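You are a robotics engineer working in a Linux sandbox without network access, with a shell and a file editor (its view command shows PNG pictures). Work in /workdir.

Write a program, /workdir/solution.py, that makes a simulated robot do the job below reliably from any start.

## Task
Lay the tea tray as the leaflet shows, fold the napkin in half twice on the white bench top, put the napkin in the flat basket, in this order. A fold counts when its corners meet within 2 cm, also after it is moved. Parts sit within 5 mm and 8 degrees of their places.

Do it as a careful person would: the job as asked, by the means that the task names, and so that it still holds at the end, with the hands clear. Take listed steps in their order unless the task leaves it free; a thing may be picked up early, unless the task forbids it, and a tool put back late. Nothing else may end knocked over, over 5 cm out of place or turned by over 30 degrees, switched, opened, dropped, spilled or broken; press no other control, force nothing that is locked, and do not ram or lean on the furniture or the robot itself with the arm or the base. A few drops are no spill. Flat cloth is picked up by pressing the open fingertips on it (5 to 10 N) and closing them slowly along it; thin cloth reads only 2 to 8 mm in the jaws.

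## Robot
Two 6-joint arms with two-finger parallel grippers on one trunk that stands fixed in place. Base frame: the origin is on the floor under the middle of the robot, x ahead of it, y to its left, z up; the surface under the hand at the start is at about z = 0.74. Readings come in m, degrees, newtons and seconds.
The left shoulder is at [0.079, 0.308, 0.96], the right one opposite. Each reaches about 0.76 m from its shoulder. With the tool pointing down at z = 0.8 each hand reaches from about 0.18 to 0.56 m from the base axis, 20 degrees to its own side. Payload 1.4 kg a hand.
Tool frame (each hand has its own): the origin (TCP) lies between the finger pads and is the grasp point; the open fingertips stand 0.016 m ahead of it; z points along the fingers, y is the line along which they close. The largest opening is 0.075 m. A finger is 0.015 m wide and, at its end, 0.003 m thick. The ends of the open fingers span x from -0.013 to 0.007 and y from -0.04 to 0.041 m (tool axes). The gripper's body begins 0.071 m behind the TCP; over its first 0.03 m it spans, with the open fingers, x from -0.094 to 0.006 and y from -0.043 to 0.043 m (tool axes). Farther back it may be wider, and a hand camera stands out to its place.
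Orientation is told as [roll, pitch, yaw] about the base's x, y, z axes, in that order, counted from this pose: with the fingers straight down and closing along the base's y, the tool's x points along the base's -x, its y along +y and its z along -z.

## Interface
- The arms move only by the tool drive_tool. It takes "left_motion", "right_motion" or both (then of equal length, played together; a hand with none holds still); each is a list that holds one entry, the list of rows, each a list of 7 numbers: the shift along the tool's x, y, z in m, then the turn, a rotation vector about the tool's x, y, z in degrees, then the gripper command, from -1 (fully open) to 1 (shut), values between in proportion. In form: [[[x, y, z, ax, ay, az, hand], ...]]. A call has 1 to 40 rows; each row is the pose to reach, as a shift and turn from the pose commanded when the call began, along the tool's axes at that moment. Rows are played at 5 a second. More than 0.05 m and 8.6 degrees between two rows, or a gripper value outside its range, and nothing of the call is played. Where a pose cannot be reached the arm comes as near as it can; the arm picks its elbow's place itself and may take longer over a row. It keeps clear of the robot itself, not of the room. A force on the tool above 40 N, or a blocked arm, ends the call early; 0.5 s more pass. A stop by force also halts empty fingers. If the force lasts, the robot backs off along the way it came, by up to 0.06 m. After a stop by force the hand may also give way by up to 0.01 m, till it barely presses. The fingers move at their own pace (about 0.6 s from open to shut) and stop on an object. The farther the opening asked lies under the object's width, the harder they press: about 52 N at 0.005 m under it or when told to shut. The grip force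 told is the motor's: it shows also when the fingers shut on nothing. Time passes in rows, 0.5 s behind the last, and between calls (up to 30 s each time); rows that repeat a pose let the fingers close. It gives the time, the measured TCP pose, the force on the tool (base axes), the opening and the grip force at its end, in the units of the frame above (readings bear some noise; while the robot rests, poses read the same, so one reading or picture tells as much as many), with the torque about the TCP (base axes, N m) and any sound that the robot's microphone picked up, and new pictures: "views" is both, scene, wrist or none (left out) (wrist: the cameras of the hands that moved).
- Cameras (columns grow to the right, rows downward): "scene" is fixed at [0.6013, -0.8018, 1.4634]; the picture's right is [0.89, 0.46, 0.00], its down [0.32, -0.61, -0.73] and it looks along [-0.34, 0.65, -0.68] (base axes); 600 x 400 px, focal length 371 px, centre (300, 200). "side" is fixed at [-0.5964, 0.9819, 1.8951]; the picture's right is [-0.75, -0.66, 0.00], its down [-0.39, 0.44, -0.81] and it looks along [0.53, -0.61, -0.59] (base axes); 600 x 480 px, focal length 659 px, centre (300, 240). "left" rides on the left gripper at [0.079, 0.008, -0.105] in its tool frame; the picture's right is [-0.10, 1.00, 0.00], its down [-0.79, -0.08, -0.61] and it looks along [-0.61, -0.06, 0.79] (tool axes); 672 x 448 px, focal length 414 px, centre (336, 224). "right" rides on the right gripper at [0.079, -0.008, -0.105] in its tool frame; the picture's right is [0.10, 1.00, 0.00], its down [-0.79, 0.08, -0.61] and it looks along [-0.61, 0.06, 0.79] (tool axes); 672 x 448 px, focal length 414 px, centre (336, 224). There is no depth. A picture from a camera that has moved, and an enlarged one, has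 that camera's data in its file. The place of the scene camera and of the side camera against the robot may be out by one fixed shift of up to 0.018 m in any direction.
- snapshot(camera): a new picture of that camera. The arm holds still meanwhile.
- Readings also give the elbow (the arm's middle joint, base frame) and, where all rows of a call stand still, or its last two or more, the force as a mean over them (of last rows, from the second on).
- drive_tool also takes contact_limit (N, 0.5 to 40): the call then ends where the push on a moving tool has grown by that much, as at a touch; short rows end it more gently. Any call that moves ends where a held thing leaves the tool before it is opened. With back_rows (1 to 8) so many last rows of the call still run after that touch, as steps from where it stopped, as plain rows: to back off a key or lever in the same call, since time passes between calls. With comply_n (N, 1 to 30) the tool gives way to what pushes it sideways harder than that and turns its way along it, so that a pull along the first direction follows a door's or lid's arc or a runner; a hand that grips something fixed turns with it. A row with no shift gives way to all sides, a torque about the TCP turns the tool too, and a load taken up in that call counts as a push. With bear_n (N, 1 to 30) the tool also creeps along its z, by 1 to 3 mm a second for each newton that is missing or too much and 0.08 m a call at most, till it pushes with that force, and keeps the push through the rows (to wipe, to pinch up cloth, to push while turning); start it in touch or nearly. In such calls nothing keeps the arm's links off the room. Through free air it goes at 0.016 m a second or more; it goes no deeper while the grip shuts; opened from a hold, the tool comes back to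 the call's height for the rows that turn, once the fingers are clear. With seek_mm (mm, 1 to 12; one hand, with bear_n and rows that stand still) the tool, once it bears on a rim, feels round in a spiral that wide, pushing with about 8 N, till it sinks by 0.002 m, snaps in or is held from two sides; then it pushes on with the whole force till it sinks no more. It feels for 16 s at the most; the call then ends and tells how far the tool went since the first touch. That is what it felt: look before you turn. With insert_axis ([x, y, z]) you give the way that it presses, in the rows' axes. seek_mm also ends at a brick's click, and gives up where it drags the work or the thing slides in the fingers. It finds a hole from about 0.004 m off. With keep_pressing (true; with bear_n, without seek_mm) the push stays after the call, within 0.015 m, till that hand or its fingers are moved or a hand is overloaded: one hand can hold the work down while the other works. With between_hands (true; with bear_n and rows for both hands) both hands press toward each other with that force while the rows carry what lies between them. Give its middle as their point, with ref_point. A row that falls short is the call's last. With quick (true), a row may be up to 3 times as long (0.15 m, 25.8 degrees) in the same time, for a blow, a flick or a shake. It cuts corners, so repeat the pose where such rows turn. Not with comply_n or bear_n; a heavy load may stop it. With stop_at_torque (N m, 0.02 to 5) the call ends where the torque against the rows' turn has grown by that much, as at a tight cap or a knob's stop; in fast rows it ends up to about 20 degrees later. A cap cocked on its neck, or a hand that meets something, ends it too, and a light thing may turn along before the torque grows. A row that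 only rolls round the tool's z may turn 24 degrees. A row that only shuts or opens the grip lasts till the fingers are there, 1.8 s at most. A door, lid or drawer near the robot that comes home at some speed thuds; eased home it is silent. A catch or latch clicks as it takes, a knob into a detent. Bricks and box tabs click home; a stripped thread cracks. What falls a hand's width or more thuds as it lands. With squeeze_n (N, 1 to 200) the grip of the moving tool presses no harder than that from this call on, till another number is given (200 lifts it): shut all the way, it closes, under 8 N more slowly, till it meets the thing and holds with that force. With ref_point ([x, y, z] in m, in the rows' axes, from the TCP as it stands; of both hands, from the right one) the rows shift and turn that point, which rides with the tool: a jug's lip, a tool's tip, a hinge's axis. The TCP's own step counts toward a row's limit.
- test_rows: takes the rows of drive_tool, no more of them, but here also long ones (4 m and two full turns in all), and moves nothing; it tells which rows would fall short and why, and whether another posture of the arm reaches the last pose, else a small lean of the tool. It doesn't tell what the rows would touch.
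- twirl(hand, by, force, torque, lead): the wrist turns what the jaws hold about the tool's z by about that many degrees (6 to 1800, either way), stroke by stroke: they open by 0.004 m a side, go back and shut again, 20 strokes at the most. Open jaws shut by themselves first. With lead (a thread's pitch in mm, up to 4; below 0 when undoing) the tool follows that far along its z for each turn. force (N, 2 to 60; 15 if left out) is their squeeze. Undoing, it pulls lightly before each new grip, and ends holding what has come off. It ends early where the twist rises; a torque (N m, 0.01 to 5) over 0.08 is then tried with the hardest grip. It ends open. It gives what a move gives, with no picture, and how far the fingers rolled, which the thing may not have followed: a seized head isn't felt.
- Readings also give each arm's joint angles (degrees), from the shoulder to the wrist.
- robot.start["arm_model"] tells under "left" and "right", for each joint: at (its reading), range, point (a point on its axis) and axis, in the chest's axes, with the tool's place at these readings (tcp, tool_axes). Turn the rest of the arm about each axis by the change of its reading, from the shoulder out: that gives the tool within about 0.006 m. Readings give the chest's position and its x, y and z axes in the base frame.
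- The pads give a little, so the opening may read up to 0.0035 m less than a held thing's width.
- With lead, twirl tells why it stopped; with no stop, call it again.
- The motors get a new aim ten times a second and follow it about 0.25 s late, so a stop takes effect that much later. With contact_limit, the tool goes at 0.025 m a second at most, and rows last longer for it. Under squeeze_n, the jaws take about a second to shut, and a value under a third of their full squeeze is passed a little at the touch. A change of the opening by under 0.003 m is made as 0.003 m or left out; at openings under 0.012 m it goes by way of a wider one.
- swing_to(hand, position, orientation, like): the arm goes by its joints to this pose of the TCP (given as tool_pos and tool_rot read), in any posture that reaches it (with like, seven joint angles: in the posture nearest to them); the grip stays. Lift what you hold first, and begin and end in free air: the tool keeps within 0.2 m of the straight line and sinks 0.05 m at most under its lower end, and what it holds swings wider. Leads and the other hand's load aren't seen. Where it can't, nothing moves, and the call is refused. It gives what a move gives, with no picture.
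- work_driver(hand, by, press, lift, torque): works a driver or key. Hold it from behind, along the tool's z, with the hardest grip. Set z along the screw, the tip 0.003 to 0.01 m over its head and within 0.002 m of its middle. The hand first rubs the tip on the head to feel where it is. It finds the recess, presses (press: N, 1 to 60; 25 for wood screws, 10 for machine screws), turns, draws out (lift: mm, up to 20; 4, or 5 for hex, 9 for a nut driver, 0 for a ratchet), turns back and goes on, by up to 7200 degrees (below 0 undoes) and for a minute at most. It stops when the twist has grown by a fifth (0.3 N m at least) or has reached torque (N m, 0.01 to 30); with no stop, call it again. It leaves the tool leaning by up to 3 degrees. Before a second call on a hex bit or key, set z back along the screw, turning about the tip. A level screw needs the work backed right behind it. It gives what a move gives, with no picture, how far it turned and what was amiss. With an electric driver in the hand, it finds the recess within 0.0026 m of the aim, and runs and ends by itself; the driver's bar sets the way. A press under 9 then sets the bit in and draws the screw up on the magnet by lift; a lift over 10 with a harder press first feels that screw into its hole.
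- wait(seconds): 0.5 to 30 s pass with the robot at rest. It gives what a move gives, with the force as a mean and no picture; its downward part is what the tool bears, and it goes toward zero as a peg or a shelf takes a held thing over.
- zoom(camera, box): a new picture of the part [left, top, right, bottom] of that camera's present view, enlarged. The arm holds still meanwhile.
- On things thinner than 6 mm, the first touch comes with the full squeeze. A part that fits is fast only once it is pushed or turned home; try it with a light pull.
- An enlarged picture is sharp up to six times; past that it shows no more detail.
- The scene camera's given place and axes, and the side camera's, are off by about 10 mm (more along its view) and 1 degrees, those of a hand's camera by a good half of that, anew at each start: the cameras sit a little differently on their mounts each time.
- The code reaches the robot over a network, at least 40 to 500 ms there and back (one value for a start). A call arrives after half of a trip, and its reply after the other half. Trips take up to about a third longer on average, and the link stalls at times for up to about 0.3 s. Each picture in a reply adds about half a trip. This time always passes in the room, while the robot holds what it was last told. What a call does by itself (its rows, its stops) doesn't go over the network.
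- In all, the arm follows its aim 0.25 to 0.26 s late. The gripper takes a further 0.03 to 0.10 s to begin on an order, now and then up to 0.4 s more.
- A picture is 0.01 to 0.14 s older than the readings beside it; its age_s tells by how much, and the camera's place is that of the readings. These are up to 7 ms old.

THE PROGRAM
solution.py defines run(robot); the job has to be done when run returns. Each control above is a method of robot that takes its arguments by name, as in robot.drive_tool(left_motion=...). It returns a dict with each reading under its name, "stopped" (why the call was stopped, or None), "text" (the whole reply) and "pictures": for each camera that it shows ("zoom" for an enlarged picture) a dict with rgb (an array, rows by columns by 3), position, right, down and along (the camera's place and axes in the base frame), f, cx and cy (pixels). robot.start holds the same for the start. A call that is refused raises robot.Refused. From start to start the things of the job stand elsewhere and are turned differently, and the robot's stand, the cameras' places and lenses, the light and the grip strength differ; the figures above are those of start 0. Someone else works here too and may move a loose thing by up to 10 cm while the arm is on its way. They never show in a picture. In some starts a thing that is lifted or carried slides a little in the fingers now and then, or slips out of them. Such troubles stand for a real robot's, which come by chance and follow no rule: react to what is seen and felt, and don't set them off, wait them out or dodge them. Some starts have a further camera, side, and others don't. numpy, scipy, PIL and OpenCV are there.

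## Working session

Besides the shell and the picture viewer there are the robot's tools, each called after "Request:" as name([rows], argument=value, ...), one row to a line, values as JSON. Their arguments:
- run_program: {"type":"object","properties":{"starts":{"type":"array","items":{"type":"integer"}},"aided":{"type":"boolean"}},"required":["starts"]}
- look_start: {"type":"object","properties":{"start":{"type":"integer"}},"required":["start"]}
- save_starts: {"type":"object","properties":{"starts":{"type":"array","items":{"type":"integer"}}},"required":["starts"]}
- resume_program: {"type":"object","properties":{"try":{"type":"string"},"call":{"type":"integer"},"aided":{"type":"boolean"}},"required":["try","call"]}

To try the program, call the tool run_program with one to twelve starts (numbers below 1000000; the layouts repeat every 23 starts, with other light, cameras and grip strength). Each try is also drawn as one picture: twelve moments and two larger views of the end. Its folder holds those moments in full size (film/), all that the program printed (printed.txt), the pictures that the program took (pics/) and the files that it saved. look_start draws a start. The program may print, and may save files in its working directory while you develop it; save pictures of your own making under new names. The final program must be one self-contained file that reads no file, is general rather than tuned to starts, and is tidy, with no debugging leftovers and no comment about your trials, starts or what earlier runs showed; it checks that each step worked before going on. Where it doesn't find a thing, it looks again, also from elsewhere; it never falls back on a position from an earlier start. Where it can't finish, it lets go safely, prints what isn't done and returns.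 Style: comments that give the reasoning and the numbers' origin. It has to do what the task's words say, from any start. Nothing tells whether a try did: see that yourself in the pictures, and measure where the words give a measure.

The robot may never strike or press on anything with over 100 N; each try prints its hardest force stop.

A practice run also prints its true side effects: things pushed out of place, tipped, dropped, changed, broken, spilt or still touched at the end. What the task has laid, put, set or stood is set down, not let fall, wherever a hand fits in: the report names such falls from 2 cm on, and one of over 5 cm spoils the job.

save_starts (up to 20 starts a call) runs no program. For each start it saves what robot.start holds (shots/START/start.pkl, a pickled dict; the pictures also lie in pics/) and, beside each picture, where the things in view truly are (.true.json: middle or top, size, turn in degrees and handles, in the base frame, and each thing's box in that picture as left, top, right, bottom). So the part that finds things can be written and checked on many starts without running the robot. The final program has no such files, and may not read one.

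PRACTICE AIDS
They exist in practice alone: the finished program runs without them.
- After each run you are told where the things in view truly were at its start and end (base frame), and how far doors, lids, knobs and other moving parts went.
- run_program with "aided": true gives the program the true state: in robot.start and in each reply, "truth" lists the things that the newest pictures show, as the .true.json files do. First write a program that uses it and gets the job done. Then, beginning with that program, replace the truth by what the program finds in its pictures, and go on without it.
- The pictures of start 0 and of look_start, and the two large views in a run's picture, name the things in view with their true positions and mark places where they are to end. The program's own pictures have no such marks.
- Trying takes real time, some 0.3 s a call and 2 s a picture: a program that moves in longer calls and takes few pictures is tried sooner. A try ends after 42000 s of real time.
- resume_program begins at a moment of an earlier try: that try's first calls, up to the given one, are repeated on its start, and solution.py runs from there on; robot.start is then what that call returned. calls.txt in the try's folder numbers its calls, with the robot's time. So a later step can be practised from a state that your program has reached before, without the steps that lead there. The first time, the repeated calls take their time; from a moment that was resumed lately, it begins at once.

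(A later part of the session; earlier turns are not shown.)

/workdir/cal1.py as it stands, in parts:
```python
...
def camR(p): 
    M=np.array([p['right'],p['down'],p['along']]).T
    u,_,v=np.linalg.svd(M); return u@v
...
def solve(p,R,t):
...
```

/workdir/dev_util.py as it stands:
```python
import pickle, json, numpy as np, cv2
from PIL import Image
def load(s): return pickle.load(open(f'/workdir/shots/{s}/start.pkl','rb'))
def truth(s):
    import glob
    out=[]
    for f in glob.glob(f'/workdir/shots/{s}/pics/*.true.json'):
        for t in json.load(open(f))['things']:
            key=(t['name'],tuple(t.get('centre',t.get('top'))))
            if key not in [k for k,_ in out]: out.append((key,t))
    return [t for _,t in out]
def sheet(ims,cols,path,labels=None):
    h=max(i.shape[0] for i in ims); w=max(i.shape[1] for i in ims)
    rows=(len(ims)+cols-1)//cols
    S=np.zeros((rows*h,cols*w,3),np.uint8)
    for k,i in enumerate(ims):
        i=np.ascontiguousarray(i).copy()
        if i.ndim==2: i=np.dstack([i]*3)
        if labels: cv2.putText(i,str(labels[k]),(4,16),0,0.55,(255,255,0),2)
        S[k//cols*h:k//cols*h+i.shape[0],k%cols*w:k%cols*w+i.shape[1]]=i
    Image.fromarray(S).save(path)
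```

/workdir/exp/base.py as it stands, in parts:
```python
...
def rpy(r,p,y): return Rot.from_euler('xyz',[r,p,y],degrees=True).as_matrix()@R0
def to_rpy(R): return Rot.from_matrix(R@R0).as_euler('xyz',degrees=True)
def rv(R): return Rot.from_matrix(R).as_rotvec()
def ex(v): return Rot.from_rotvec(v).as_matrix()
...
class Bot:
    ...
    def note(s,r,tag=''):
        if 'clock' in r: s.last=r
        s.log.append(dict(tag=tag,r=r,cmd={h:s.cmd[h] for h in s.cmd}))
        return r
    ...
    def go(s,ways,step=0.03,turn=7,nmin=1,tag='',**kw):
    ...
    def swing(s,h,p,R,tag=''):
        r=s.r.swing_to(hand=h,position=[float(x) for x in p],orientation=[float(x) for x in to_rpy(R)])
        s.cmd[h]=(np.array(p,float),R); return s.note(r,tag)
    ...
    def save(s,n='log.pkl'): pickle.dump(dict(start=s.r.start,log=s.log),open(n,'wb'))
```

```bash
cd /workdir; sed -i 's/^RINGS=.*/RINGS=np.array([[-.045,.035,.0377],[.075,.05,.0272],[-.075,-.058,.0246],[0,-.058,.0246],[.075,-.058,.0246]])/' cal1.py; python3 cal1.py runs/006_start1 | cut -c1-170
```

```text
150 0.11 w 0.0064 dpos [ -8.7   2.3 -20.8] drot base [ 3.7 -6.1  1.7] tool [ 2.  -7.1 -0.8] [-13.1, 8.3, 0.0, 98.7, 78.3, 81.0, 32.1]
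170 0.11 w 0.0067 dpos [-11.4  -7.4 -14.6] drot base [ 2.5 -7.   1.7] tool [-5.9 -4.7 -1.3] [-6.0, 22.3, 0.0, 89.5, 78.9, 84.5, -40.7]
164 0.13 w 0.0068 dpos [-9.4 -9.3 -7.3] drot base [ 0.9 -7.1  2. ] tool [-6.4 -3.4 -1.8] [1.8, -7.5, 0.0, 125.4, 52.8, 89.9, -50.7]
151 0.15 w 0.007 dpos [ -6.2 -10.4  -9.1] drot base [ 0.  -7.4  2. ] tool [-5.1 -5.2 -2.3] [7.0, -24.2, 0.0, 135.3, 51.2, 95.4, -32.8]
165 0.09 w 0.0064 dpos [-16.2 -11.3 -13.1] drot base [-1.3 -7.5  1.6] tool [-5.9 -3.5 -3.7] [20.6, 5.1, 0.0, 107.9, 70.2, 105.9, -48.4]
175 0.2 w 0.0064 dpos [-2.8 -0.3 -4.4] drot base [-0.8 -6.7  1.7] tool [ 5.9 -0.9 -3.7] [21.7, 4.1, 0.0, 113.1, 66.1, 107.3, 97.3]
165 0.1 w 0.0064 dpos [-18.2 -11.7 -11.4] drot base [-1.8 -7.4  1.5] tool [-6.2 -2.6 -3.8] [24.1, -0.1, 0.0, 114.7, 65.4, 108.9, -55.7]
164 0.1 w 0.0062 dpos [-19.1  -9.7 -19.7] drot base [-1.9 -7.9  1.1] tool [-5.2 -4.8 -4.1] [25.5, 24.3, 0.0, 84.8, 87.5, 109.8, -36.4]
159 0.11 w 0.0062 dpos [-19.2  -9.9 -19.7] drot base [ 0.4 -7.9  0.9] tool [-5.7 -4.7 -2.9] [12.9, 43.4, 0.0, 72.4, 88.3, 99.5, -38.3]
169 0.17 w 0.0063 dpos [-19.9 -11.1  -8.2] drot base [-1.6 -7.3  1.7] tool [-6.6 -1.4 -3.7] [21.5, -0.7, 0.0, 108.6, 72.1, 106.5, -67.7]
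177 0.14 w 0.0068 dpos [-7.4 -7.5 -8.5] drot base [ 2.  -6.9  1.7] tool [-6.1 -4.  -1.2] [-5.5, -13.3, 0.0, 118.4, 66.4, 87.6, -44.7]
185 0.12 w 0.0066 dpos [-4.8  0.9 -3.7] drot base [-0.5 -6.7  1.7] tool [ 6.2 -0.3 -3.1] [19.7, 1.8, 0.0, 104.3, 75.8, 101.9, 103.0]
105 0.11 w 0.0066 dpos [-10.3  -6.2 -20.6] drot base [ 3.6 -6.8  1.3] tool [-3.8 -6.8 -0.8] [-9.9, 27.2, 0.0, 79.1, 87.6, 82.3, -14.2]
134 0.21 w 0.0061 dpos [-16.1   0.7 -23.7] drot base [ 4.6 -5.7  0.7] tool [ 3.4 -6.5  0.3] [-18.6, 36.6, 0.0, 79.7, 84.3, 74.8, 44.3]
162 0.13 w 0.0065 dpos [ -3.1   0.9 -12.1] drot base [ 0.4 -6.8  1.5] tool [ 5.1 -3.6 -3.2] [12.6, 17.2, 0.0, 105.8, 63.3, 103.6, 70.9]
163 0.2 w 0.0064 dpos [-1.7  0.9 -5.8] drot base [-0.1 -6.8  2. ] tool [ 5.6 -2.8 -3.2] [14.6, -3.9, 0.0, 123.4, 54.6, 103.1, 80.6]
144 0.13 w 0.0066 dpos [ -0.5  -1.1 -11. ] drot base [ 0.8 -6.9  1.9] tool [ 3.6 -5.7 -2.6] [7.3, -3.4, 0.0, 128.6, 44.4, 99.0, 49.4]
166 0.11 w 0.0066 dpos [-10.2  -8.3 -14.4] drot base [ 2.5 -7.1  1.5] tool [-5.9 -4.8 -1.2] [-5.3, 19.1, 0.0, 89.2, 80.0, 85.6, -39.0]
159 0.15 w 0.0064 dpos [-5.1  5.   0.8] drot base [ 0.1 -6.4  2.1] tool [ 6.   0.3 -3.1] [10.1, -2.2, 0.0, 126.9, 49.3, 101.2, 106.7]
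115 0.09 w 0.0063 dpos [-15.7  -7.5 -23.9] drot base [-0.6 -8.1  1.2] tool [-3.2 -6.6 -3.6] [18.0, 37.8, 0.0, 80.0, 81.2, 104.5, -14.3]
116 0.11 w 0.0065 dpos [ -7.1  -8.5 -19.1] drot base [ 0.4 -7.4  1.3] tool [-2.1 -6.8 -2.4] [10.6, 10.3, 0.0, 103.9, 68.3, 98.3, -3.4]
126 0.18 w 0.0071 dpos [-3.3 -4.  -9.7] drot base [ 2.8 -6.4  1.9] tool [-4.8 -5.4 -0.2] [-11.5, -7.2, 0.0, 127.4, 49.7, 78.9, -26.9]
149 0.11 w 0.0068 dpos [ -6.6  -8.6 -14.7] drot base [ 0.9 -7.3  1.8] tool [-4.  -6.1 -2.1] [4.4, -6.3, 0.0, 109.2, 72.7, 93.5, -20.8]
127 0.1 w 0.0064 dpos [-11.5  -1.3 -24.4] drot base [ 3.1 -7.3  1. ] tool [ 1.3 -7.8 -1.2] [-6.0, 26.5, 0.0, 79.8, 87.3, 87.6, 24.3]
122 0.14 w 0.0069 dpos [ -3.9  -1.4 -13.9] drot base [ 4.3 -5.2  2. ] tool [-2.6 -6.6 -0.3] [-20.4, -1.0, 0.0, 116.2, 62.5, 76.5, -2.4]
205 0.23 w 0.0068 dpos [-13.2  -3.2   3.9] drot base [ 3.6 -5.5  1.9] tool [-6.7  1.5  0.1] [-24.7, -16.5, 0.0, 124.3, 62.0, 74.9, -92.3]
[[-0.0451  0.0348  0.0376]
 [ 0.0748  0.0498  0.0271]] 0.024564344937554376 0.14313814770832492
```

```bash
cd /workdir; cat > exp/kin.py <<'E'
JI=[0,1,3,4,5,6]
class Kin:
    def __init__(s,start,h):
        m=start['arm_model'][h]; c=np.array(start['chest position'])
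        s.at=np.radians(np.array(m['at'])[JI]); s.rng=np.radians(np.array(m['range'])[JI])
        s.pt=np.array(m['point'])[JI]+c; s.ax=np.array(m['axis'])[JI]; s.ax/=np.linalg.norm(s.ax,axis=1)[:,None]
        s.tcp=np.array(m['tcp'])+c; u,_,v=np.linalg.svd(np.array(m['tool_axes']).T); s.R=u@v
    def fk(s,q,full=False):
        R=np.eye(3); t=np.zeros(3); P=[];A=[]
        for p,a,d in zip(s.pt,s.ax,q-s.at):
            P.append(R@p+t);A.append(R@a)
            Q=ex(a*d); t=t+R@(p-Q@p); R=R@Q
        if full: return R@s.tcp+t,R@s.R,np.array(P),np.array(A)
        return R@s.tcp+t,R@s.R
    def jac(s,q):
        p,R,P,A=s.fk(q,True); return p,R,np.vstack([np.cross(A,p-P).T,A.T])
    def ik(s,p,R,q=None):
        q=s.at.copy() if q is None else q.copy()
        for i in range(60):
            a,B,J=s.jac(q); e=np.r_[p-a,0.2*rv(R@B.T)]; J[3:]*=.2
            if np.linalg.norm(e)<2e-5: break
            d=np.linalg.solve(J.T@J+1e-5*np.eye(6),J.T@e); d*=min(1,.4/abs(d).max())
            lo=s.rng[:,0].copy(); lo[2]=np.radians(16)
            q=np.clip(q+d,lo,s.rng[:,1])
        return q,np.linalg.norm(e)
E
cat > cal2.py <<'E'
from cal1 import *
exec(open('exp/kin.py').read())
np.set_printoptions(suppress=True,linewidth=160)
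D,Rt,ct,st=pickle.load(open(sys.argv[1]+'/D.pkl','rb'))
h='left'; K=Kin(st,h)
for d in D:
    l=d['last']; d['q']=np.radians(np.array(l[h+'_joint angles'])[JI]); d['T']=(np.array(l[h+'_tool_pos']),rpy(*l[h+'_tool_rot']))
    p,R=K.fk(d['q']); d['fke']=np.r_[(p-d['T'][0])*1e3,np.degrees(rv(R@d['T'][1].T))]
    d['cm']=np.r_[R.T@(d['p']['position']-p),rv(R.T@camR(d['p']))]
print('fk err',np.array([d['fke'] for d in D]).std(0).round(2),np.array([d['fke'] for d in D]).mean(0).round(2))
cm=np.array([d['cm'] for d in D]); print(cm.mean(0).round(4),cm.std(0).round(4)); cm=np.median(cm,0)
def torque(q):
    p,R,P,A=K.fk(q,True)
    ms=[(1.3,(P[1]+P[2])/2,1),(0.9,(P[2]+P[3])/2,2),(0.4,P[4],3),(0.35,P[5],4),(0.6,p+R@[-.044,0,-.09],5)]
    return np.array([sum(A[j]@np.cross(c-P[j],[0,0,-9.81*m]) for m,c,k in ms if k>=j) for j in range(6)])
for d in D: d['tau']=torque(d['q'])
def res(x,mode,raw=False):
    out=[]
    for d in D:
        q=d['q']+x[:6]
        if mode>0: q=q+x[16:22]*d['tau']
        if mode>1: q=q+x[22:28]*np.tanh(d['tau']/.05)
        if mode>2: q=q+x[28:34]*(d['q']-K.at)
        p,R=K.fk(q); c=p+R@(cm[:3]+x[6:9]); Rc=R@ex(x[9:12])@ex(cm[3:])
        Q=ex([0,0,x[15]])@Rt
        out.append(np.r_[(Q@d['t']+ct+x[12:15]-c)/.001,rv(Q@d['R']@Rc.T)/.004])
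    if raw: return np.array(out)
    return np.r_[np.concatenate(out),x[:6]/.1,x[6:9]/.005,x[9:12]/.01,x[12:15]/[.0005,.0005,.003],x[15]/.005,x[16:22]/.03,x[22:28]/.02,x[28:]/.03]
for mode in range(4):
    s=least_squares(res,np.zeros(34),args=(mode,),x_scale=.01); x=s.x
    r=res(x,mode,True)
    print(mode,'rms mm',r[:,:3].std(0).round(2),'deg',np.degrees(r[:,3:].std(0)*.004).round(2))
    print('  off',np.degrees(x[:6]).round(2),'cam',(x[6:9]*1e3).round(1),np.degrees(x[9:12]).round(2),'tray',(x[12:15]*1e3).round(1),np.degrees(x[15]).round(2))
    print('  comp deg/Nm',np.degrees(x[16:22]).round(2),'lash',np.degrees(x[22:28]).round(2),'gain',x[28:].round(3))
    if mode in(1,): 
        for d,e in zip(D,r): print(e[:3].round(1),np.degrees(e[3:]*.004).round(2),d['tau'].round(2))
E
python3 cal2.py runs/006_start1
```

```text
fk err [0.18 0.16 0.17 0.04 0.05 0.05] [-0.12 -0.2   0.15  0.   -0.   -0.  ]
[ 0.0791  0.0082 -0.1051 -0.4966 -0.5484  1.6031] [0.0005 0.0005 0.0002 0.001  0.001  0.0011]
0 rms mm [3.25 1.73 3.49] deg [0.17 0.28 0.15]
  off [  0.47  -2.58   7.27 -11.43   1.61   1.43] cam [-5.4 -1.6 -2.8] [-0.33 -0.38  0.02] tray [ 10.2   0.4 -11.1] -0.68
  comp deg/Nm [0. 0. 0. 0. 0. 0.] lash [0. 0. 0. 0. 0. 0.] gain [0. 0. 0. 0. 0. 0.]
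1 rms mm [2.43 1.94 2.09] deg [0.19 0.34 0.16]
  off [ 0.46 -3.71 29.13 -7.66  1.74  1.54] cam [-5.6 -1.7 -7.9] [-0.11 -0.28  0.02] tray [ 5.5  0.3 12.7] -0.57
  comp deg/Nm [-0.   -0.16 -5.41  4.4   1.89  0.  ] lash [0. 0. 0. 0. 0. 0.] gain [0. 0. 0. 0. 0. 0.]
[-3.4  3.   0. ] [-0.05  0.35  0.1 ] [0.   5.54 4.46 0.01 0.09 0.  ]
[-2.2  0.7 -2.2] [-0.15  0.03  0.24] [ 0.    7.12  4.27 -0.14  0.05  0.  ]
[ 0.9 -0.6 -0.4] [-0.14 -0.13  0.09] [ 0.    3.74  4.72  0.4   0.   -0.  ]
[-1.4 -0.4 -1.1] [ 0.04  0.23 -0.04] [ 0.    1.96  5.04  0.62 -0.05 -0.  ]
[ 1.1 -3.3  1.2] [0.18 0.23 0.07] [ 0.    5.13  4.47  0.07 -0.16 -0.  ]
[-0.1 -1.7  3.3] [0.15 0.13 0.12] [ 0.    4.94  4.4   0.07 -0.17  0.  ]
[ 0.5 -4.2  2.2] [ 0.23 -0.05 -0.02] [ 0.    4.52  4.53  0.15 -0.18 -0.  ]
[-2.  -2.5  0.1] [ 0.14 -0.14 -0.08] [ 0.    7.24  4.15 -0.28 -0.19 -0.  ]
[-4.1 -0.8 -2.7] [ 0.19 -0.32  0.02] [ 0.    9.03  3.87 -0.49 -0.09  0.  ]
[-1.  -3.8  0.8] [0.29 0.28 0.14] [ 0.    4.51  4.6   0.15 -0.16 -0.  ]
[-0.1  1.2 -0.1] [ 0.03  0.38 -0.37] [ 0.    3.11  4.83  0.38  0.02 -0.  ]
[-2.7 -1.6 -0.7] [0.25 0.77 0.25] [ 0.    4.79  4.55  0.1  -0.12  0.  ]
[-4.  -0.1 -2.4] [0.22 0.06 0.07] [ 0.    7.66  4.23 -0.22  0.07  0.  ]
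[-4.2  1.6 -0.8] [ 0.1  -0.37 -0.22] [ 0.    8.43  3.95 -0.39  0.14 -0.  ]
[2.8 0.5 2. ] [-0.02 -0.2  -0.  ] [ 0.    6.41  4.19 -0.01 -0.13 -0.  ]
[0.6 0.2 1.5] [0.13 0.09 0.13] [ 0.    4.09  4.6   0.31 -0.13  0.  ]
[3.5 0.8 1.1] [ 0.11 -0.72 -0.09] [ 0.    4.13  4.58  0.43 -0.09  0.  ]
[-1.8  0.  -3.2] [-0.06  0.13  0.01] [ 0.    6.83  4.37 -0.07  0.04  0.  ]
[3.5 0.2 5.2] [-0.36 -0.41  0.13] [ 0.    4.19  4.47  0.31 -0.11  0.  ]
[-1.9  0.4 -2.9] [-0.07 -0.54  0.07] [ 0.    8.57  3.97 -0.35 -0.14 -0.  ]
[-0.1 -0.8 -1.2] [ 0.16  0.25 -0.25] [ 0.    5.81  4.47  0.09 -0.08 -0.  ]
[ 2.2  2.4 -0.1] [-0.09 -0.39 -0.26] [0.   3.75 4.69 0.42 0.11 0.  ]
[-0.5 -0.  -0.2] [-0.02  0.44 -0.01] [ 0.    3.9   4.73  0.27 -0.03 -0.  ]
[-6.4  2.  -3.4] [ 0.1  -0.1  -0.23] [ 0.    7.59  4.24 -0.21  0.02 -0.  ]
[0.4 2.8 3. ] [0.09 0.52 0.09] [0.   4.45 4.58 0.22 0.13 0.  ]
[-1.5  3.  -0.5] [-0.54  0.12 -0.19] [ 0.    2.73  4.87  0.42  0.15 -0.  ]
2 rms mm [2.47 1.98 2.03] deg [0.19 0.32 0.16]
  off [ 0.46 -3.58 28.04 -7.66  1.74  1.55] cam [-5.6 -1.8 -7.9] [-0.09 -0.27  0.02] tray [ 5.4  0.3 12.7] -0.57
  comp deg/Nm [-0.   -0.16 -5.42  3.78  0.57  0.  ] lash [-0.   -0.14  1.12  0.23  0.19  0.  ] gain [0. 0. 0. 0. 0. 0.]
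3 rms mm [1.52 1.4  1.72] deg [0.12 0.24 0.23]
  off [ 0.1  -1.09 23.06 -9.01  1.64  1.42] cam [ -6.1  -1.5 -13.7] [-0.28 -0.35  0.02] tray [ 2.6  0.4 13.6] -0.61
  comp deg/Nm [ 0.   -0.74 -3.81  5.13 -0.15 -0.  ] lash [-0.   -0.04  0.92  0.33  0.18 -0.  ] gain [ 0.009  0.038 -0.071  0.001  0.001  0.   ]
```

```bash
cd /workdir; cat > cal3.py <<'E'
exec(open('cal2.py').read().split('def res(')[0])
# orientation-only fit
def ro(x):
    out=[]
    for d in D:
        q=d['q'].copy(); q[0]+=x[0]; q[3]+=x[1]+x[9]*d['tau'][3]+x[10]*(d['tau'][1]-5); q[4]+=x[2]+x[11]*d['tau'][4]; q[5]+=x[3]
        p,R=K.fk(q); Rc=ex([x[7],x[8],0])@R@ex(x[4:7])@ex(cm[3:])
        out.append(rv(Rt@d['R']@Rc.T))
    return np.r_[np.concatenate(out)/.002,x[4:7]/.01,x[7:9]/.01,x[9:]/.03]
s=least_squares(ro,np.zeros(12),x_scale=.01); print(np.degrees(s.x).round(2),np.degrees(s.fun[:-8].reshape(-1,3).std(0)*.002))
xo=s.x
# TCP error in arm-plane coordinates for the best mount
def tcperr(m):
    out=[]
    for d in D:
        Rtrue=Rt@d['R']@ex(cm[3:]).T@ex(xo[4:7]).T
        p,R,P,A=K.fk(d['q'],True)
        e=Rt@d['t']+ct-Rtrue@(cm[:3]+m)-p
        B=np.array([np.cross(A[1],[0,0,1]),A[1],[0,0,1]])
        out.append(B@e)
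    return np.array(out)
s=least_squares(lambda m:(tcperr(m)-tcperr(m).mean(0)).ravel(),np.zeros(3),x_scale=.01); print(s.x)
m=s.x; m[2]=0
for d,e in zip(D,tcperr(m)): print((e*1e3).round(1),np.degrees(d['q']).round(),d['T'][0].round(2),to_rpy(d['T'][1]).round())
E
python3 cal3.py runs/006_start1
```

```text
fk err [0.18 0.16 0.17 0.04 0.05 0.05] [-0.12 -0.2   0.15  0.   -0.   -0.  ]
[ 0.0791  0.0082 -0.1051 -0.4966 -0.5484  1.6031] [0.0005 0.0005 0.0002 0.001  0.001  0.0011]
[-0.06 -6.72  1.32  1.58 -0.37 -0.36 -0.    0.28  0.01  0.18 -0.08  0.97] [0.10764788 0.19199965 0.15138908]
[-0.00692162 -0.00185171 -0.00883422]
[ -1.9   6.7 -11.7] [-13.   8.  99.  78.  81.  32.] [0.32 0.31 0.98] [-5.  9. 45.]
[ -1.9   4.4 -11.4] [ -6.  22.  90.  79.  84. -41.] [0.35 0.34 0.94] [-11.   4. -35.]
[ 0.2  1.3 -2.1] [  2.  -7. 125.  53.  90. -51.] [0.3  0.33 0.92] [  7.  -6. -53.]
[ 0.9 -0.9  0.5] [  7. -24. 135.  51.  95. -33.] [0.26 0.31 0.93] [ 14. -12. -40.]
[ 0.7 -5.5 -6.6] [ 21.   5. 108.  70. 106. -48.] [0.32 0.28 0.96] [  8.  14. -68.]
[ 4.  -5.4 -4. ] [ 22.   4. 113.  66. 107.  97.] [0.32 0.21 0.92] [  1. -18.  75.]
[ 0.5 -6.8 -4.4] [ 24.  -0. 115.  65. 109. -56.] [0.32 0.28 0.96] [ 11.  15. -78.]
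[ -0.8  -7.2 -13.1] [ 26.  24.  85.  88. 110. -36.] [0.35 0.25 0.98] [  6.  25. -63.]
[ -4.1  -2.4 -16.9] [ 13.  43.  72.  88. 100. -38.] [0.38 0.28 0.9 ] [ -9.  25. -55.]
[-0.1 -6.  -3.2] [ 22.  -1. 109.  72. 106. -68.] [0.33 0.29 0.98] [  7.  15. -88.]
[ 0.7  3.7 -2.8] [ -6. -13. 118.  66.  88. -45.] [0.27 0.34 0.97] [  4.  -8. -40.]
[ 3.6 -5.2 -4. ] [ 20.   2. 104.  76. 102. 103.] [0.32 0.2  0.97] [ -1. -12.  83.]
[ -2.6   4.5 -14.4] [-10.  27.  79.  88.  82. -14.] [0.35 0.34 0.96] [-11.  11.  -4.]
[ -5.2   7.1 -17.4] [-19.  37.  80.  84.  75.  44.] [0.38 0.33 0.92] [ 4. 25. 67.]
[ 1.2 -2.1 -7.9] [ 13.  17. 106.  63. 104.  71.] [0.35 0.23 0.89] [ 11. -11.  57.]
[ 2.9 -2.6 -1.9] [ 15.  -4. 123.  55. 103.  81.] [0.31 0.23 0.91] [ -4. -14.  67.]
[ 2.1 -0.9 -2.6] [  7.  -3. 129.  44.  99.  49.] [0.31 0.26 0.89] [ -2. -14.  43.]
[ -1.    3.3 -10.8] [ -5.  19.  89.  80.  86. -39.] [0.35 0.34 0.95] [ -9.   4. -34.]
[ 2.6 -1.2  0.9] [ 10.  -2. 127.  49. 101. 107.] [0.34 0.24 0.89] [-9. -9. 98.]
[ -2.6  -3.3 -15.6] [ 18.  38.  80.  81. 104. -14.] [0.37 0.25 0.9 ] [  9.  22. -33.]
[ 0.2 -3.  -9.3] [ 11.  10. 104.  68.  98.  -3.] [0.32 0.28 0.94] [  8.   3. -14.]
[ 0.9  5.8 -4.3] [-12.  -7. 127.  50.  79. -27.] [0.29 0.33 0.91] [ -5. -14. -16.]
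[ 0.6 -0.3 -6. ] [  4.  -6. 109.  73.  94. -21.] [0.28 0.31 0.98] [  5.  -3. -25.]
[ -3.4   3.6 -15.3] [-6. 26. 80. 87. 88. 24.] [0.36 0.31 0.96] [ 4. 13. 31.]
[-0.1  8.1 -7.2] [-20.  -1. 116.  63.  76.  -2.] [0.29 0.34 0.94] [-13.  -3.  18.]
[ 0.9 11.7  1.4] [-25. -16. 124.  62.  75. -92.] [0.28 0.4  0.95] [ 11. -15. -70.]
```

```bash
cd /workdir; sed -i 's#x\[12:15\]/\[.0005,.0005,.003\],x\[15\]/.005#x[12:15]/.05,x[15]/.005#' cal2.py; python3 cal2.py runs/006_start1
```

```text
fk err [0.18 0.16 0.17 0.04 0.05 0.05] [-0.12 -0.2   0.15  0.   -0.   -0.  ]
[ 0.0791  0.0082 -0.1051 -0.4966 -0.5484  1.6031] [0.0005 0.0005 0.0002 0.001  0.001  0.0011]
0 rms mm [0.6  0.62 0.74] deg [0.17 0.28 0.15]
  off [-0.23 -0.39  0.58 -6.9   1.54  1.4 ] cam [-6.6 -1.1  8.5] [-0.37 -0.4   0.01] tray [27.   4.1 -3.7] -0.0
  comp deg/Nm [0. 0. 0. 0. 0. 0.] lash [0. 0. 0. 0. 0. 0.] gain [0. 0. 0. 0. 0. 0.]
1 rms mm [0.53 0.57 0.68] deg [0.12 0.19 0.15]
  off [-0.19 -0.61  1.86 -6.49  1.59  1.43] cam [-6.6 -1.1  9.3] [-0.35 -0.37  0.  ] tray [26.2  4.  -2.2] -0.0
  comp deg/Nm [-0.   -0.01 -0.34  0.94  0.96  0.  ] lash [0. 0. 0. 0. 0. 0.] gain [0. 0. 0. 0. 0. 0.]
[-0.7  0.4  0.1] [ 0.03 -0.1   0.12] [0.   5.54 4.46 0.01 0.09 0.  ]
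[-0.2  0.5  0.4] [-0.07  0.03  0.23] [ 0.    7.12  4.27 -0.14  0.05  0.  ]
[-0.3  0.4 -0.3] [-0.1  -0.01  0.12] [ 0.    3.74  4.72  0.4   0.   -0.  ]
[-0.5  0.4 -1. ] [-0.12 -0.25 -0.04] [ 0.    1.96  5.04  0.62 -0.05 -0.  ]
[ 0.9 -0.4  0.1] [0.09 0.28 0.14] [ 0.    5.13  4.47  0.07 -0.16 -0.  ]
[0.1 0.  0.2] [0.06 0.07 0.04] [ 0.    4.94  4.4   0.07 -0.17  0.  ]
[-0.1 -0.5  0.1] [0.17 0.07 0.06] [ 0.    4.52  4.53  0.15 -0.18 -0.  ]
[ 0.1 -0.4 -0.7] [ 0.04 -0.06  0.03] [ 0.    7.24  4.15 -0.28 -0.19 -0.  ]
[ 0.5 -0.3 -0.5] [0.28 0.18 0.08] [ 0.    9.03  3.87 -0.49 -0.09  0.  ]
[-0.5 -0.6  0.3] [0.17 0.06 0.22] [ 0.    4.51  4.6   0.15 -0.16 -0.  ]
[0.8 0.3 0.1] [ 0.1  -0.05 -0.35] [ 0.    3.11  4.83  0.38  0.02 -0.  ]
[ 0.4  0.1 -0.5] [0.   0.08 0.2 ] [ 0.    4.79  4.55  0.1  -0.12  0.  ]
[ 0.2 -1.2  0.5] [ 0.27 -0.16  0.07] [ 0.    7.66  4.23 -0.22  0.07  0.  ]
[ 0.  -0.6  0.2] [ 0.1  -0.14 -0.2 ] [ 0.    8.43  3.95 -0.39  0.14 -0.  ]
[-0.   0.3  0.6] [-0.04  0.33 -0.04] [ 0.    6.41  4.19 -0.01 -0.13 -0.  ]
[-0.1  0.6 -0.2] [0.01 0.02 0.06] [ 0.    4.09  4.6   0.31 -0.13  0.  ]
[-0.5  0.  -0.6] [ 0.01 -0.19 -0.15] [ 0.    4.13  4.58  0.43 -0.09  0.  ]
[ 0.5 -0.4 -0.1] [ 0.02 -0.09  0.01] [ 0.    6.83  4.37 -0.07  0.04  0.  ]
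[0.8 0.3 1.1] [-0.25  0.07  0.09] [ 0.    4.19  4.47  0.31 -0.11  0.  ]
[-0.1  1.3 -0.6] [-0.07 -0.06  0.16] [ 0.    8.57  3.97 -0.35 -0.14 -0.  ]
[-0.2 -0.3 -0. ] [-0.04  0.13 -0.23] [ 0.    5.81  4.47  0.09 -0.08 -0.  ]
[ 0.   1.  -0.7] [-0.09 -0.1  -0.26] [0.   3.75 4.69 0.42 0.11 0.  ]
[ 0.3  0.1 -0.2] [-0.15 -0.   -0.  ] [ 0.    3.9   4.73  0.27 -0.03 -0.  ]
[-1.7 -0.2 -0.8] [ 0.07 -0.5  -0.21] [ 0.    7.59  4.24 -0.21  0.02 -0.  ]
[ 0.6 -1.2  2.4] [0.13 0.48 0.08] [0.   4.45 4.58 0.22 0.13 0.  ]
[-0.3  0.3  0.1] [-0.06 -0.07 -0.13] [ 0.    2.73  4.87  0.42  0.15 -0.  ]
2 rms mm [0.62 0.59 0.65] deg [0.11 0.16 0.15]
  off [-0.19 -0.6   1.82 -6.49  1.59  1.43] cam [-6.6 -1.1  9.3] [-0.33 -0.37  0.  ] tray [26.1  4.1 -2.2] -0.0
  comp deg/Nm [-0.   -0.01 -0.34  0.47  0.06  0.  ] lash [-0.   -0.02  0.07  0.18  0.13  0.  ] gain [0. 0. 0. 0. 0. 0.]
3 rms mm [0.59 0.58 0.64] deg [0.11 0.15 0.14]
  off [-0.01  0.16 -0.06 -6.22  1.61  1.45] cam [-6.6 -1.   9.2] [-0.32 -0.37  0.  ] tray [27.1  4.  -1.1] -0.0
  comp deg/Nm [-0.   -0.13 -0.   -0.18  0.09  0.  ] lash [-0.    0.01 -0.    0.17  0.12  0.  ] gain [-0.005  0.013 -0.002 -0.012 -0.001 -0.   ]
```

```bash
cd /workdir
cat > exp/b.py <<'E'
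def run(robot):
    b=Bot(robot); rng=np.random.default_rng(2)
    T={t['name']:t for t in b.truth}
    K={h:Kin(robot.start,h) for h in('left','right')}
    def ok(h,p,R):
        q,e=K[h].ik(p,R); return e<1e-3 and (q>K[h].rng[:,0]+.06).all() and (q<K[h].rng[:,1]-.06).all() and q[2]>.45
    t0=time.time()
    for h,sg in(('left',1),('right',-1)):
        b.swing(h,[0.33,0.35*sg,0.95],rpy(0,0,0),'swing')
    for k in range(22):
        w={}
        for h,sg in(('left',1),('right',-1)):
            while True:
                p=np.array([rng.uniform(.3,.58),sg*rng.uniform(.24,.48),rng.uniform(.88,1.0)]); R=rpy(rng.uniform(-10,10),rng.uniform(-30,5),rng.uniform(-50,50))
                if ok(h,p,R): break
            w[h]=[(p,R,-1)]
        b.go(w,step=[.04,.015][k%2],tag='rand')
        if k%3==0: b.note(robot.wait(seconds=0.5),'wait')
    b.go({h:[(np.array([.38,.33*sg,.9]),rpy(0,-5,0),-1)] for h,sg in(('left',1),('right',-1))},tag='rand')
    for ax in range(3):
        for d in [2]*5+[-2]*8+[2]*3:
            b.go({h:[(b.cmd[h][0]+np.eye(3)[ax]*d*1e-3,b.cmd[h][1],-1)] for h in K},tag='step')
    print('real',time.time()-t0,b.last['clock'])
    b.save()
E
cat exp/base.py exp/kin.py exp/b.py > solution.py
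```

```text
(no output)
```

Request:
run_program(starts=[2,3,4], aided=true)

```text
start 2: the program ran to its end; ended at 126 s after 81 calls; force stops 0; side effects: none; picture: runs/007_start2/film.png
truly, at the start (base frame, m): tea tray middle [0.367, 0.387, 0.748], turned -87.0 degrees; clay teapot middle [0.578, 0.322, 0.773], turned 0.0 degrees; tea tin middle [0.76, 0.353, 0.774], turned -31.0 degrees; small cup middle [0.649, 0.528, 0.768], turned -75.0 degrees; small cup middle [0.676, -0.341, 0.768], turned -127.0 degrees; small cup middle [0.637, -0.237, 0.768], turned 156.0 degrees; tea strainer middle [0.546, -0.172, 0.758], turned -99.0 degrees; teapot lid middle [0.554, -0.351, 0.753], turned -85.0 degrees; napkin middle [0.452, 0.05, 0.74], its own corners [[0.287, 0.199, 0.742], [0.303, -0.103, 0.741], [0.607, -0.093, 0.741], [0.591, 0.209, 0.741]], 100% lying open; white bench top top [0.578, 0.05, 0.74], turned -90.0 degrees; napkin basket top [0.354, -0.275, 0.744], turned -99.0 degrees; flat basket middle [0.354, -0.275, 0.754], turned -99.0 degrees
truly, at the end (base frame, m): tea tray middle [0.367, 0.387, 0.748], turned -87.0 degrees; clay teapot middle [0.578, 0.322, 0.773], turned 0.0 degrees; tea tin middle [0.76, 0.353, 0.774], turned -31.0 degrees; small cup middle [0.649, 0.528, 0.768], turned -75.0 degrees; small cup middle [0.676, -0.341, 0.768], turned -127.0 degrees; small cup middle [0.637, -0.237, 0.768], turned 156.0 degrees; tea strainer middle [0.546, -0.172, 0.758], turned -99.0 degrees; teapot lid middle [0.554, -0.351, 0.753], turned -85.0 degrees; napkin middle [0.452, 0.05, 0.74], its own corners [[0.287, 0.199, 0.742], [0.303, -0.103, 0.741], [0.607, -0.093, 0.741], [0.591, 0.209, 0.741]],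 100% lying open; white bench top top [0.578, 0.05, 0.74], turned -90.0 degrees; napkin basket top [0.354, -0.275, 0.744], turned -99.0 degrees; flat basket middle [0.354, -0.275, 0.754], turned -99.0 degrees
real 242.3504593372345 125.7

start 3: the program ran to its end; ended at 120 s after 81 calls; force stops 0; side effects: none; picture: runs/007_start3/film.png
truly, at the start (base frame, m): tea tray middle [0.308, 0.285, 0.748], turned -87.0 degrees; clay teapot middle [0.518, 0.174, 0.773], turned -8.0 degrees; tea tin middle [0.483, 0.429, 0.774], turned -46.0 degrees; small cup middle [0.51, 0.334, 0.768], turned 88.0 degrees; small cup middle [0.603, -0.551, 0.768], turned 37.0 degrees; small cup middle [0.594, -0.178, 0.768], turned -115.0 degrees; tea strainer middle [0.605, -0.001, 0.758], turned 159.0 degrees; teapot lid middle [0.538, -0.457, 0.753], turned -6.0 degrees; napkin middle [0.384, -0.051, 0.74], its own corners [[0.229, 0.108, 0.742], [0.226, -0.195, 0.741], [0.53, -0.203, 0.741], [0.532, 0.099, 0.741]], 100% lying open; white bench top top [0.528, -0.05, 0.74], turned -90.0 degrees; napkin basket top [0.35, -0.37, 0.744], turned 13.0 degrees; flat basket middle [0.35, -0.37, 0.754], turned 13.0 degrees
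truly, at the end (base frame, m): tea tray middle [0.308, 0.285, 0.748], turned -87.0 degrees; clay teapot middle [0.518, 0.174, 0.773], turned -8.0 degrees; tea tin middle [0.483, 0.429, 0.774], turned -46.0 degrees; small cup middle [0.51, 0.334, 0.768], turned 88.0 degrees; small cup middle [0.603, -0.551, 0.768], turned 37.0 degrees; small cup middle [0.594, -0.178, 0.768], turned -115.0 degrees; tea strainer middle [0.605, -0.001, 0.758], turned 159.0 degrees; teapot lid middle [0.538, -0.457, 0.753], turned -6.0 degrees; napkin middle [0.384, -0.051, 0.74], its own corners [[0.229, 0.108, 0.742], [0.226, -0.195, 0.741], [0.53, -0.203, 0.741], [0.532, 0.099, 0.741]], 100% lying open; white bench top top [0.528, -0.05, 0.74], turned -90.0 degrees; napkin basket top [0.35, -0.37, 0.744], turned 13.0 degrees; flat basket middle [0.35, -0.37, 0.754], turned 13.0 degrees
real 236.1706886291504 119.9

start 4: the program ran to its end; ended at 114 s after 81 calls; force stops 0; side effects: none; picture: runs/007_start4/film.png
truly, at the start (base frame, m): tea tray middle [0.308, 0.239, 0.748], turned -96.0 degrees; clay teapot middle [0.558, 0.137, 0.773], turned 1.0 degrees; tea tin middle [0.499, 0.364, 0.774], turned 23.0 degrees; small cup middle [0.711, 0.19, 0.768], turned 68.0 degrees; small cup middle [0.548, -0.423, 0.768], turned 117.0 degrees; small cup middle [0.612, -0.179, 0.768], turned 153.0 degrees; tea strainer middle [0.612, -0.335, 0.758], turned 175.0 degrees; teapot lid middle [0.451, -0.333, 0.753], turned -99.0 degrees; napkin middle [0.329, -0.088, 0.74], its own corners [[0.172, 0.069, 0.742], [0.173, -0.234, 0.741], [0.476, -0.239, 0.741], [0.476, 0.064, 0.741]], 100% lying open; white bench top top [0.528, -0.1, 0.74], turned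 -90.0 degrees; napkin basket top [0.29, -0.39, 0.744], turned -91.0 degrees; flat basket middle [0.29, -0.39, 0.754], turned -91.0 degrees
truly, at the end (base frame, m): tea tray middle [0.308, 0.239, 0.748], turned -96.0 degrees; clay teapot middle [0.558, 0.137, 0.773], turned 1.0 degrees; tea tin middle [0.499, 0.364, 0.774], turned 23.0 degrees; small cup middle [0.711, 0.19, 0.768], turned 68.0 degrees; small cup middle [0.548, -0.423, 0.768], turned 117.0 degrees; small cup middle [0.612, -0.179, 0.768], turned 153.0 degrees; tea strainer middle [0.612, -0.335, 0.758], turned 175.0 degrees; teapot lid middle [0.451, -0.333, 0.753], turned -99.0 degrees; napkin middle [0.329, -0.088, 0.74], its own corners [[0.172, 0.069, 0.742], [0.173, -0.234, 0.741], [0.476, -0.239, 0.741], [0.476, 0.064, 0.741]], 100% lying open; white bench top top [0.528, -0.1, 0.74], turned -90.0 degrees; napkin basket top [0.29, -0.39, 0.744], turned -91.0 degrees; flat basket middle [0.29, -0.39, 0.754], turned -91.0 degrees; leaflet middle [0.772, -0.154, 0.873], turned -90.0 degrees
real 211.5806438922882 114.0
```

```bash
ls /workdir/runs
```

```text
003_start0
004_start0
005_start0
006_start1
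007_start2
007_start3
007_start4
```

```bash
cd /workdir; cat > fr.py <<'E'
from dev_util import *
import sys; sys.path.insert(0,'exp')
from base import *
exec(open('exp/kin.py').read())
np.set_printoptions(suppress=True,linewidth=170)
for run in ['007_start2','007_start3','007_start4']:
  L=pickle.load(open(f'runs/{run}/log.pkl','rb'))
  for h in('left','right'):
    K=Kin(L['start'],h); prev=None; A=[]; tp=0
    for e in L['log']:
        r=e['r']; q=np.radians(np.array(r[h+'_joint angles'])[JI]); qc,_=K.ik(*e['cmd'][h],q)
        qm,_=K.ik(np.array(r[h+'_tool_pos']),rpy(*r[h+'_tool_rot']),q)
        if prev is not None:
            if run[-1]=='2' and h=='left' and (e['tag']!='step' and len(A)<9 or e['tag']=='step'): print(e['tag'],round(r['clock']-tp,1),'dq',np.degrees(qc-prev).round(1),'lag',np.degrees(qc-qm).round(2),'err',((np.array(r[h+'_tool_pos'])-e['cmd'][h][0])*1e3).round(1))
            if e['tag']=='rand': A.append((qc-prev,qc-qm,qc))
        prev=qc; tp=r['clock']
    A=np.degrees(np.array(A)); o=[]
    for j in range(6):
        k=abs(A[:,0,j])>3; X=np.c_[np.sign(A[k,0,j]),np.ones(k.sum())]; c=np.linalg.lstsq(X,A[k,1,j],rcond=None)[0]
        o.append([*c,np.std(A[k,1,j]-X@c)])
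    print(run,h,'b',np.array(o)[:,0].round(2),'bias',np.array(o)[:,1].round(2),'res',np.array(o)[:,2].round(2))
E
python3 fr.py
```

```text
swing 1.2 dq [-0.  0. -0.  0.  0. -0.] lag [ 0.22  0.5  -0.55 -0.16  0.06  0.72] err [-3.3  0.9  0.3]
rand 2.0 dq [ 1.9 -2.3 -4.  -4.5 -5.4 24.6] lag [ 0.16 -0.62 -0.44 -0.66 -0.48  0.27] err [-4.8  1.9 -5.3]
wait 1.2 dq [-0.  0. -0.  0. -0. -0.] lag [ 0.16 -0.65 -0.38 -0.7  -0.46  0.36] err [-4.7  1.9 -5.2]
rand 3.0 dq [ -7.7  30.2 -30.5  15.2   7.9 -12.2] lag [-0.24  0.89 -0.88  0.38  0.68 -0.64] err [-0.5 -4.3  2.1]
rand 2.7 dq [-15.7 -25.6  35.  -26.7 -25.5 -69.9] lag [-0.12 -0.38  0.13 -0.07 -0.64 -0.79] err [-0.8  0.6 -2. ]
rand 3.8 dq [ 34.7  -4.5  -0.7  19.3  21.5 104.1] lag [ 0.28  0.55 -0.89  0.56  0.11  0.49] err [-1.7  1.4 -1.2]
wait 1.3 dq [-0. -0. -0.  0.  0. -0.] lag [ 0.31  0.56 -0.92  0.64  0.19  0.52] err [-1.5  1.3 -1.3]
rand 2.9 dq [  0.9 -22.   25.5 -32.3  12.8  -4.2] lag [ 0.29 -0.42  0.5  -0.22  0.64 -0.28] err [ 1.4 -0.7  0.5]
rand 3.4 dq [-17.9  68.1 -77.5  38.9 -15.8 -17.8] lag [-0.2   1.27 -1.49  0.62 -0.38 -0.54] err [-1.5 -1.2  3.3]
rand 2.4 dq [ 19.1 -28.7  43.7 -29.1  -4.4 -28.9] lag [ 0.27 -1.05  0.61 -0.13 -0.44 -0.37] err [ 1.8  2.7 -4.2]
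wait 1.2 dq [ 0.  0. -0.  0.  0.  0.] lag [ 0.24 -1.03  0.57 -0.1  -0.44 -0.4 ] err [ 1.7  2.5 -4.3]
rand 3.4 dq [-26.2   5.7  -6.2  -0.3   2.   10.3] lag [-0.12  0.71 -0.79  0.39  0.53  0.44] err [-0.8 -2.5  1.5]
rand 1.6 dq [ 13.2   7.7 -12.   17.9  -3.   13.5] lag [ 0.21  0.73 -0.63  0.29 -0.62  0.22] err [-1.2  3.3  1.8]
step 1.0 dq [ 0.   0.4 -0.6  0.1  0.   0. ] lag [ 0.28  0.63 -0.68  0.27 -0.28 -0.02] err [-2.1  2.2  0.6]
step 1.0 dq [ 0.   0.4 -0.6  0.1  0.   0. ] lag [ 0.27  0.67 -0.84  0.3  -0.29 -0.03] err [-2.8  2.1  0.2]
step 0.9 dq [ 0.   0.4 -0.6  0.1  0.   0. ] lag [ 0.24  0.49 -0.81  0.34 -0.3  -0.06] err [-2.6  2.  -0.6]
step 1.0 dq [ 0.   0.4 -0.6  0.2  0.   0. ] lag [ 0.29  0.58 -0.75  0.3  -0.29 -0.01] err [-2.4  2.3  0.1]
step 0.9 dq [ 0.   0.4 -0.6  0.2  0.   0. ] lag [ 0.28  0.55 -0.67  0.25 -0.28  0.08] err [-2.2  2.3  0.3]
step 1.0 dq [-0.  -0.4  0.6 -0.2 -0.  -0. ] lag [ 0.31  0.22 -0.18  0.19 -0.28  0.01] err [-0.2  2.6  0.4]
step 1.0 dq [-0.  -0.4  0.6 -0.2 -0.  -0. ] lag [ 0.31 -0.19  0.35  0.07 -0.28  0.01] err [1.7 2.8 0.3]
step 1.0 dq [-0.  -0.4  0.6 -0.1 -0.  -0. ] lag [ 0.21 -0.71  0.63 -0.2  -0.22  0.01] err [ 1.6  2.  -1.3]
step 0.9 dq [-0.  -0.4  0.6 -0.1 -0.  -0. ] lag [ 0.24 -0.92  0.48 -0.25 -0.26 -0.06] err [ 0.4  2.1 -2.9]
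step 0.9 dq [-0.  -0.4  0.6 -0.1 -0.  -0. ] lag [ 0.18 -1.09  0.69 -0.39 -0.28 -0.11] err [ 0.8  1.8 -2.9]
step 1.0 dq [-0.  -0.4  0.6 -0.1 -0.  -0. ] lag [ 0.18 -1.02  0.7  -0.45 -0.28 -0.11] err [ 0.6  1.8 -2.5]
step 1.0 dq [-0.  -0.4  0.6 -0.1 -0.  -0. ] lag [ 0.18 -0.91  0.58 -0.45 -0.28 -0.12] err [ 0.1  1.7 -2.3]
step 0.9 dq [-0.  -0.4  0.5 -0.1 -0.  -0. ] lag [ 0.17 -0.76  0.54 -0.56 -0.28 -0.13] err [-0.4  1.6 -1.6]
step 1.0 dq [ 0.   0.4 -0.5  0.1  0.   0. ] lag [ 0.12 -0.38  0.02 -0.42 -0.27 -0.08] err [-2.2  1.2 -1.7]
step 1.0 dq [ 0.   0.4 -0.6  0.1  0.   0. ] lag [ 0.16  0.01 -0.5  -0.29 -0.27 -0.03] err [-4.1  1.3 -1.7]
step 0.9 dq [ 0.   0.4 -0.6  0.1  0.   0. ] lag [ 0.15  0.42 -0.54 -0.16 -0.23 -0.04] err [-3.3  1.2  0.2]
step 1.0 dq [-0.3  0.  -0.1  0.  -0.  -0.3] lag [-0.    0.49 -0.68 -0.09 -0.24 -0.2 ] err [-3.6  0.2  0. ]
step 1.0 dq [-0.3  0.  -0.1  0.  -0.  -0.3] lag [-0.22  0.37 -0.59 -0.05 -0.35 -0.31] err [-3.  -0.7 -0.3]
step 0.9 dq [-0.3  0.  -0.1  0.  -0.  -0.3] lag [-0.25  0.36 -0.56 -0.07 -0.36 -0.34] err [-2.9 -0.9 -0.2]
step 1.0 dq [-0.3  0.  -0.1  0.  -0.  -0.3] lag [-0.17  0.25 -0.54 -0.07 -0.36 -0.26] err [-3.  -0.4 -0.7]
step 0.9 dq [-0.3  0.  -0.1  0.  -0.  -0.3] lag [-0.17  0.19 -0.33 -0.12 -0.36 -0.36] err [-2.1 -0.4 -0.2]
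step 1.0 dq [ 0.3 -0.   0.1 -0.   0.   0.3] lag [ 0.11  0.13 -0.23 -0.17 -0.33  0.02] err [-2.   1.4 -0.1]
step 1.0 dq [ 0.3 -0.   0.1 -0.   0.   0.3] lag [ 0.22  0.13 -0.26 -0.14 -0.31  0.22] err [-2.1  2.1 -0.2]
step 0.9 dq [ 0.3 -0.   0.1 -0.   0.   0.3] lag [ 0.34  0.12 -0.25 -0.04 -0.28  0.44] err [-1.7  2.9 -0.3]
step 1.0 dq [ 0.3 -0.   0.1 -0.   0.   0.3] lag [ 0.34  0.08 -0.2  -0.06 -0.27  0.54] err [-1.5  3.  -0.3]
step 0.9 dq [ 0.3 -0.   0.  -0.   0.   0.3] lag [ 0.3   0.11 -0.24 -0.04 -0.27  0.6 ] err [-1.6  2.8 -0.3]
step 1.0 dq [ 0.3 -0.   0.  -0.   0.   0.3] lag [ 0.36  0.05 -0.11 -0.12 -0.16  0.66] err [-1.3  2.9 -0.1]
step 1.0 dq [ 0.3 -0.   0.  -0.   0.   0.3] lag [ 0.38  0.02 -0.11 -0.09 -0.16  0.68] err [-1.2  3.  -0.3]
step 0.9 dq [ 0.3 -0.   0.  -0.   0.   0.3] lag [ 0.43 -0.02 -0.04 -0.13 -0.16  0.63] err [-1.   3.3 -0.2]
step 1.0 dq [-0.3  0.  -0.   0.  -0.  -0.3] lag [ 0.23  0.01 -0.02 -0.18 -0.19  0.33] err [-1.   2.   0.1]
step 1.0 dq [-0.3  0.  -0.   0.  -0.  -0.3] lag [-0.03  0.04 -0.05 -0.17 -0.21  0.07] err [-1.   0.4  0.1]
step 0.9 dq [-0.3  0.  -0.   0.  -0.  -0.3] lag [-0.15  0.05 -0.08 -0.15 -0.23 -0.15] err [-1.  -0.4  0. ]
step 1.0 dq [ 0.  -0.1 -0.3  0.4  0.  -0. ] lag [-0.14 -0.07 -0.38  0.17 -0.24 -0.24] err [-1.4 -0.4 -1.9]
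step 1.0 dq [-0.  -0.1 -0.3  0.4 -0.   0. ] lag [-0.11 -0.17 -0.62  0.31 -0.26 -0.2 ] err [-2.2 -0.2 -3.4]
step 0.9 dq [ 0.  -0.1 -0.3  0.4  0.   0. ] lag [-0.14 -0.22 -0.72  0.46 -0.26 -0.24] err [-2.1 -0.4 -4.1]
step 1.0 dq [ 0.  -0.1 -0.3  0.4  0.  -0. ] lag [-0.15 -0.38 -0.65  0.46 -0.27 -0.24] err [-1.9 -0.4 -4.7]
step 0.9 dq [ 0.  -0.1 -0.3  0.4  0.   0. ] lag [-0.14 -0.47 -0.57  0.36 -0.28 -0.23] err [-1.9 -0.3 -4.8]
step 1.0 dq [ 0.   0.1  0.3 -0.4 -0.   0. ] lag [-0.14 -0.4  -0.22 -0.06 -0.28 -0.23] err [-1.8 -0.3 -2.9]
step 1.0 dq [ 0.   0.1  0.3 -0.4  0.  -0. ] lag [-0.12 -0.29  0.09 -0.38 -0.27 -0.22] err [-1.4 -0.2 -1. ]
step 0.9 dq [ 0.   0.1  0.3 -0.4 -0.   0. ] lag [-0.2  -0.17  0.33 -0.34 -0.23 -0.2 ] err [ 0.2 -0.6  0.5]
step 1.0 dq [-0.   0.1  0.3 -0.4 -0.   0. ] lag [-0.11  0.01  0.35 -0.44 -0.23 -0.2 ] err [ 0.  -0.1  1.6]
step 1.0 dq [-0.   0.1  0.3 -0.4  0.  -0. ] lag [-0.11  0.02  0.44 -0.54 -0.23 -0.21] err [ 0.1 -0.1  2. ]
step 1.0 dq [-0.   0.1  0.3 -0.4 -0.  -0. ] lag [-0.13  0.17  0.22 -0.37 -0.22 -0.23] err [-0.2 -0.3  1.9]
step 0.9 dq [-0.   0.1  0.3 -0.4 -0.   0. ] lag [-0.12  0.24  0.43 -0.45 -0.2  -0.22] err [ 0.7 -0.2  3.1]
step 1.0 dq [ 0.   0.1  0.3 -0.4  0.  -0. ] lag [-0.07  0.36  0.54 -0.48 -0.28 -0.17] err [1.3 0.4 4.2]
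step 0.9 dq [-0.  -0.1 -0.3  0.4 -0.   0. ] lag [-0.12  0.24  0.23 -0.05 -0.29 -0.22] err [1.3 0.1 2.2]
step 1.0 dq [ 0.  -0.1 -0.3  0.4  0.  -0. ] lag [-0.12  0.16 -0.12  0.27 -0.19 -0.13] err [ 0.7 -0.2  0.3]
step 1.0 dq [-0.  -0.1 -0.3  0.4  0.  -0. ] lag [-0.1   0.03 -0.43  0.61 -0.2  -0.2 ] err [ 0.3 -0.1 -1.7]
007_start2 left b [0.23 0.65 0.54 0.47 0.45 0.45] bias [ 0.04  0.12 -0.17  0.07 -0.02 -0.01] res [0.1  0.35 0.44 0.25 0.21 0.17]
007_start2 right b [0.33 0.62 0.37 0.41 0.32 0.38] bias [-0.05  0.03 -0.28  0.14 -0.03 -0.  ] res [0.12 0.23 0.52 0.26 0.16 0.2 ]
007_start3 left b [0.15 0.73 0.62 0.44 0.42 0.42] bias [-0.04  0.12 -0.15  0.09 -0.02  0.03] res [0.16 0.39 0.52 0.34 0.18 0.23]
007_start3 right b [0.29 0.44 0.31 0.31 0.49 0.52] bias [-0.01  0.08 -0.16 -0.06 -0.01 -0.05] res [0.19 0.38 0.62 0.54 0.2  0.25]
007_start4 left b [0.2  0.7  0.52 0.35 0.39 0.39] bias [-0.    0.05 -0.05 -0.02 -0.06 -0.02] res [0.18 0.26 0.36 0.21 0.17 0.18]
007_start4 right b [0.36 0.62 0.29 0.43 0.44 0.34] bias [-0.01 -0.02 -0.14  0.11 -0.01  0.05] res [0.16 0.24 0.48 0.23 0.17 0.22]
```

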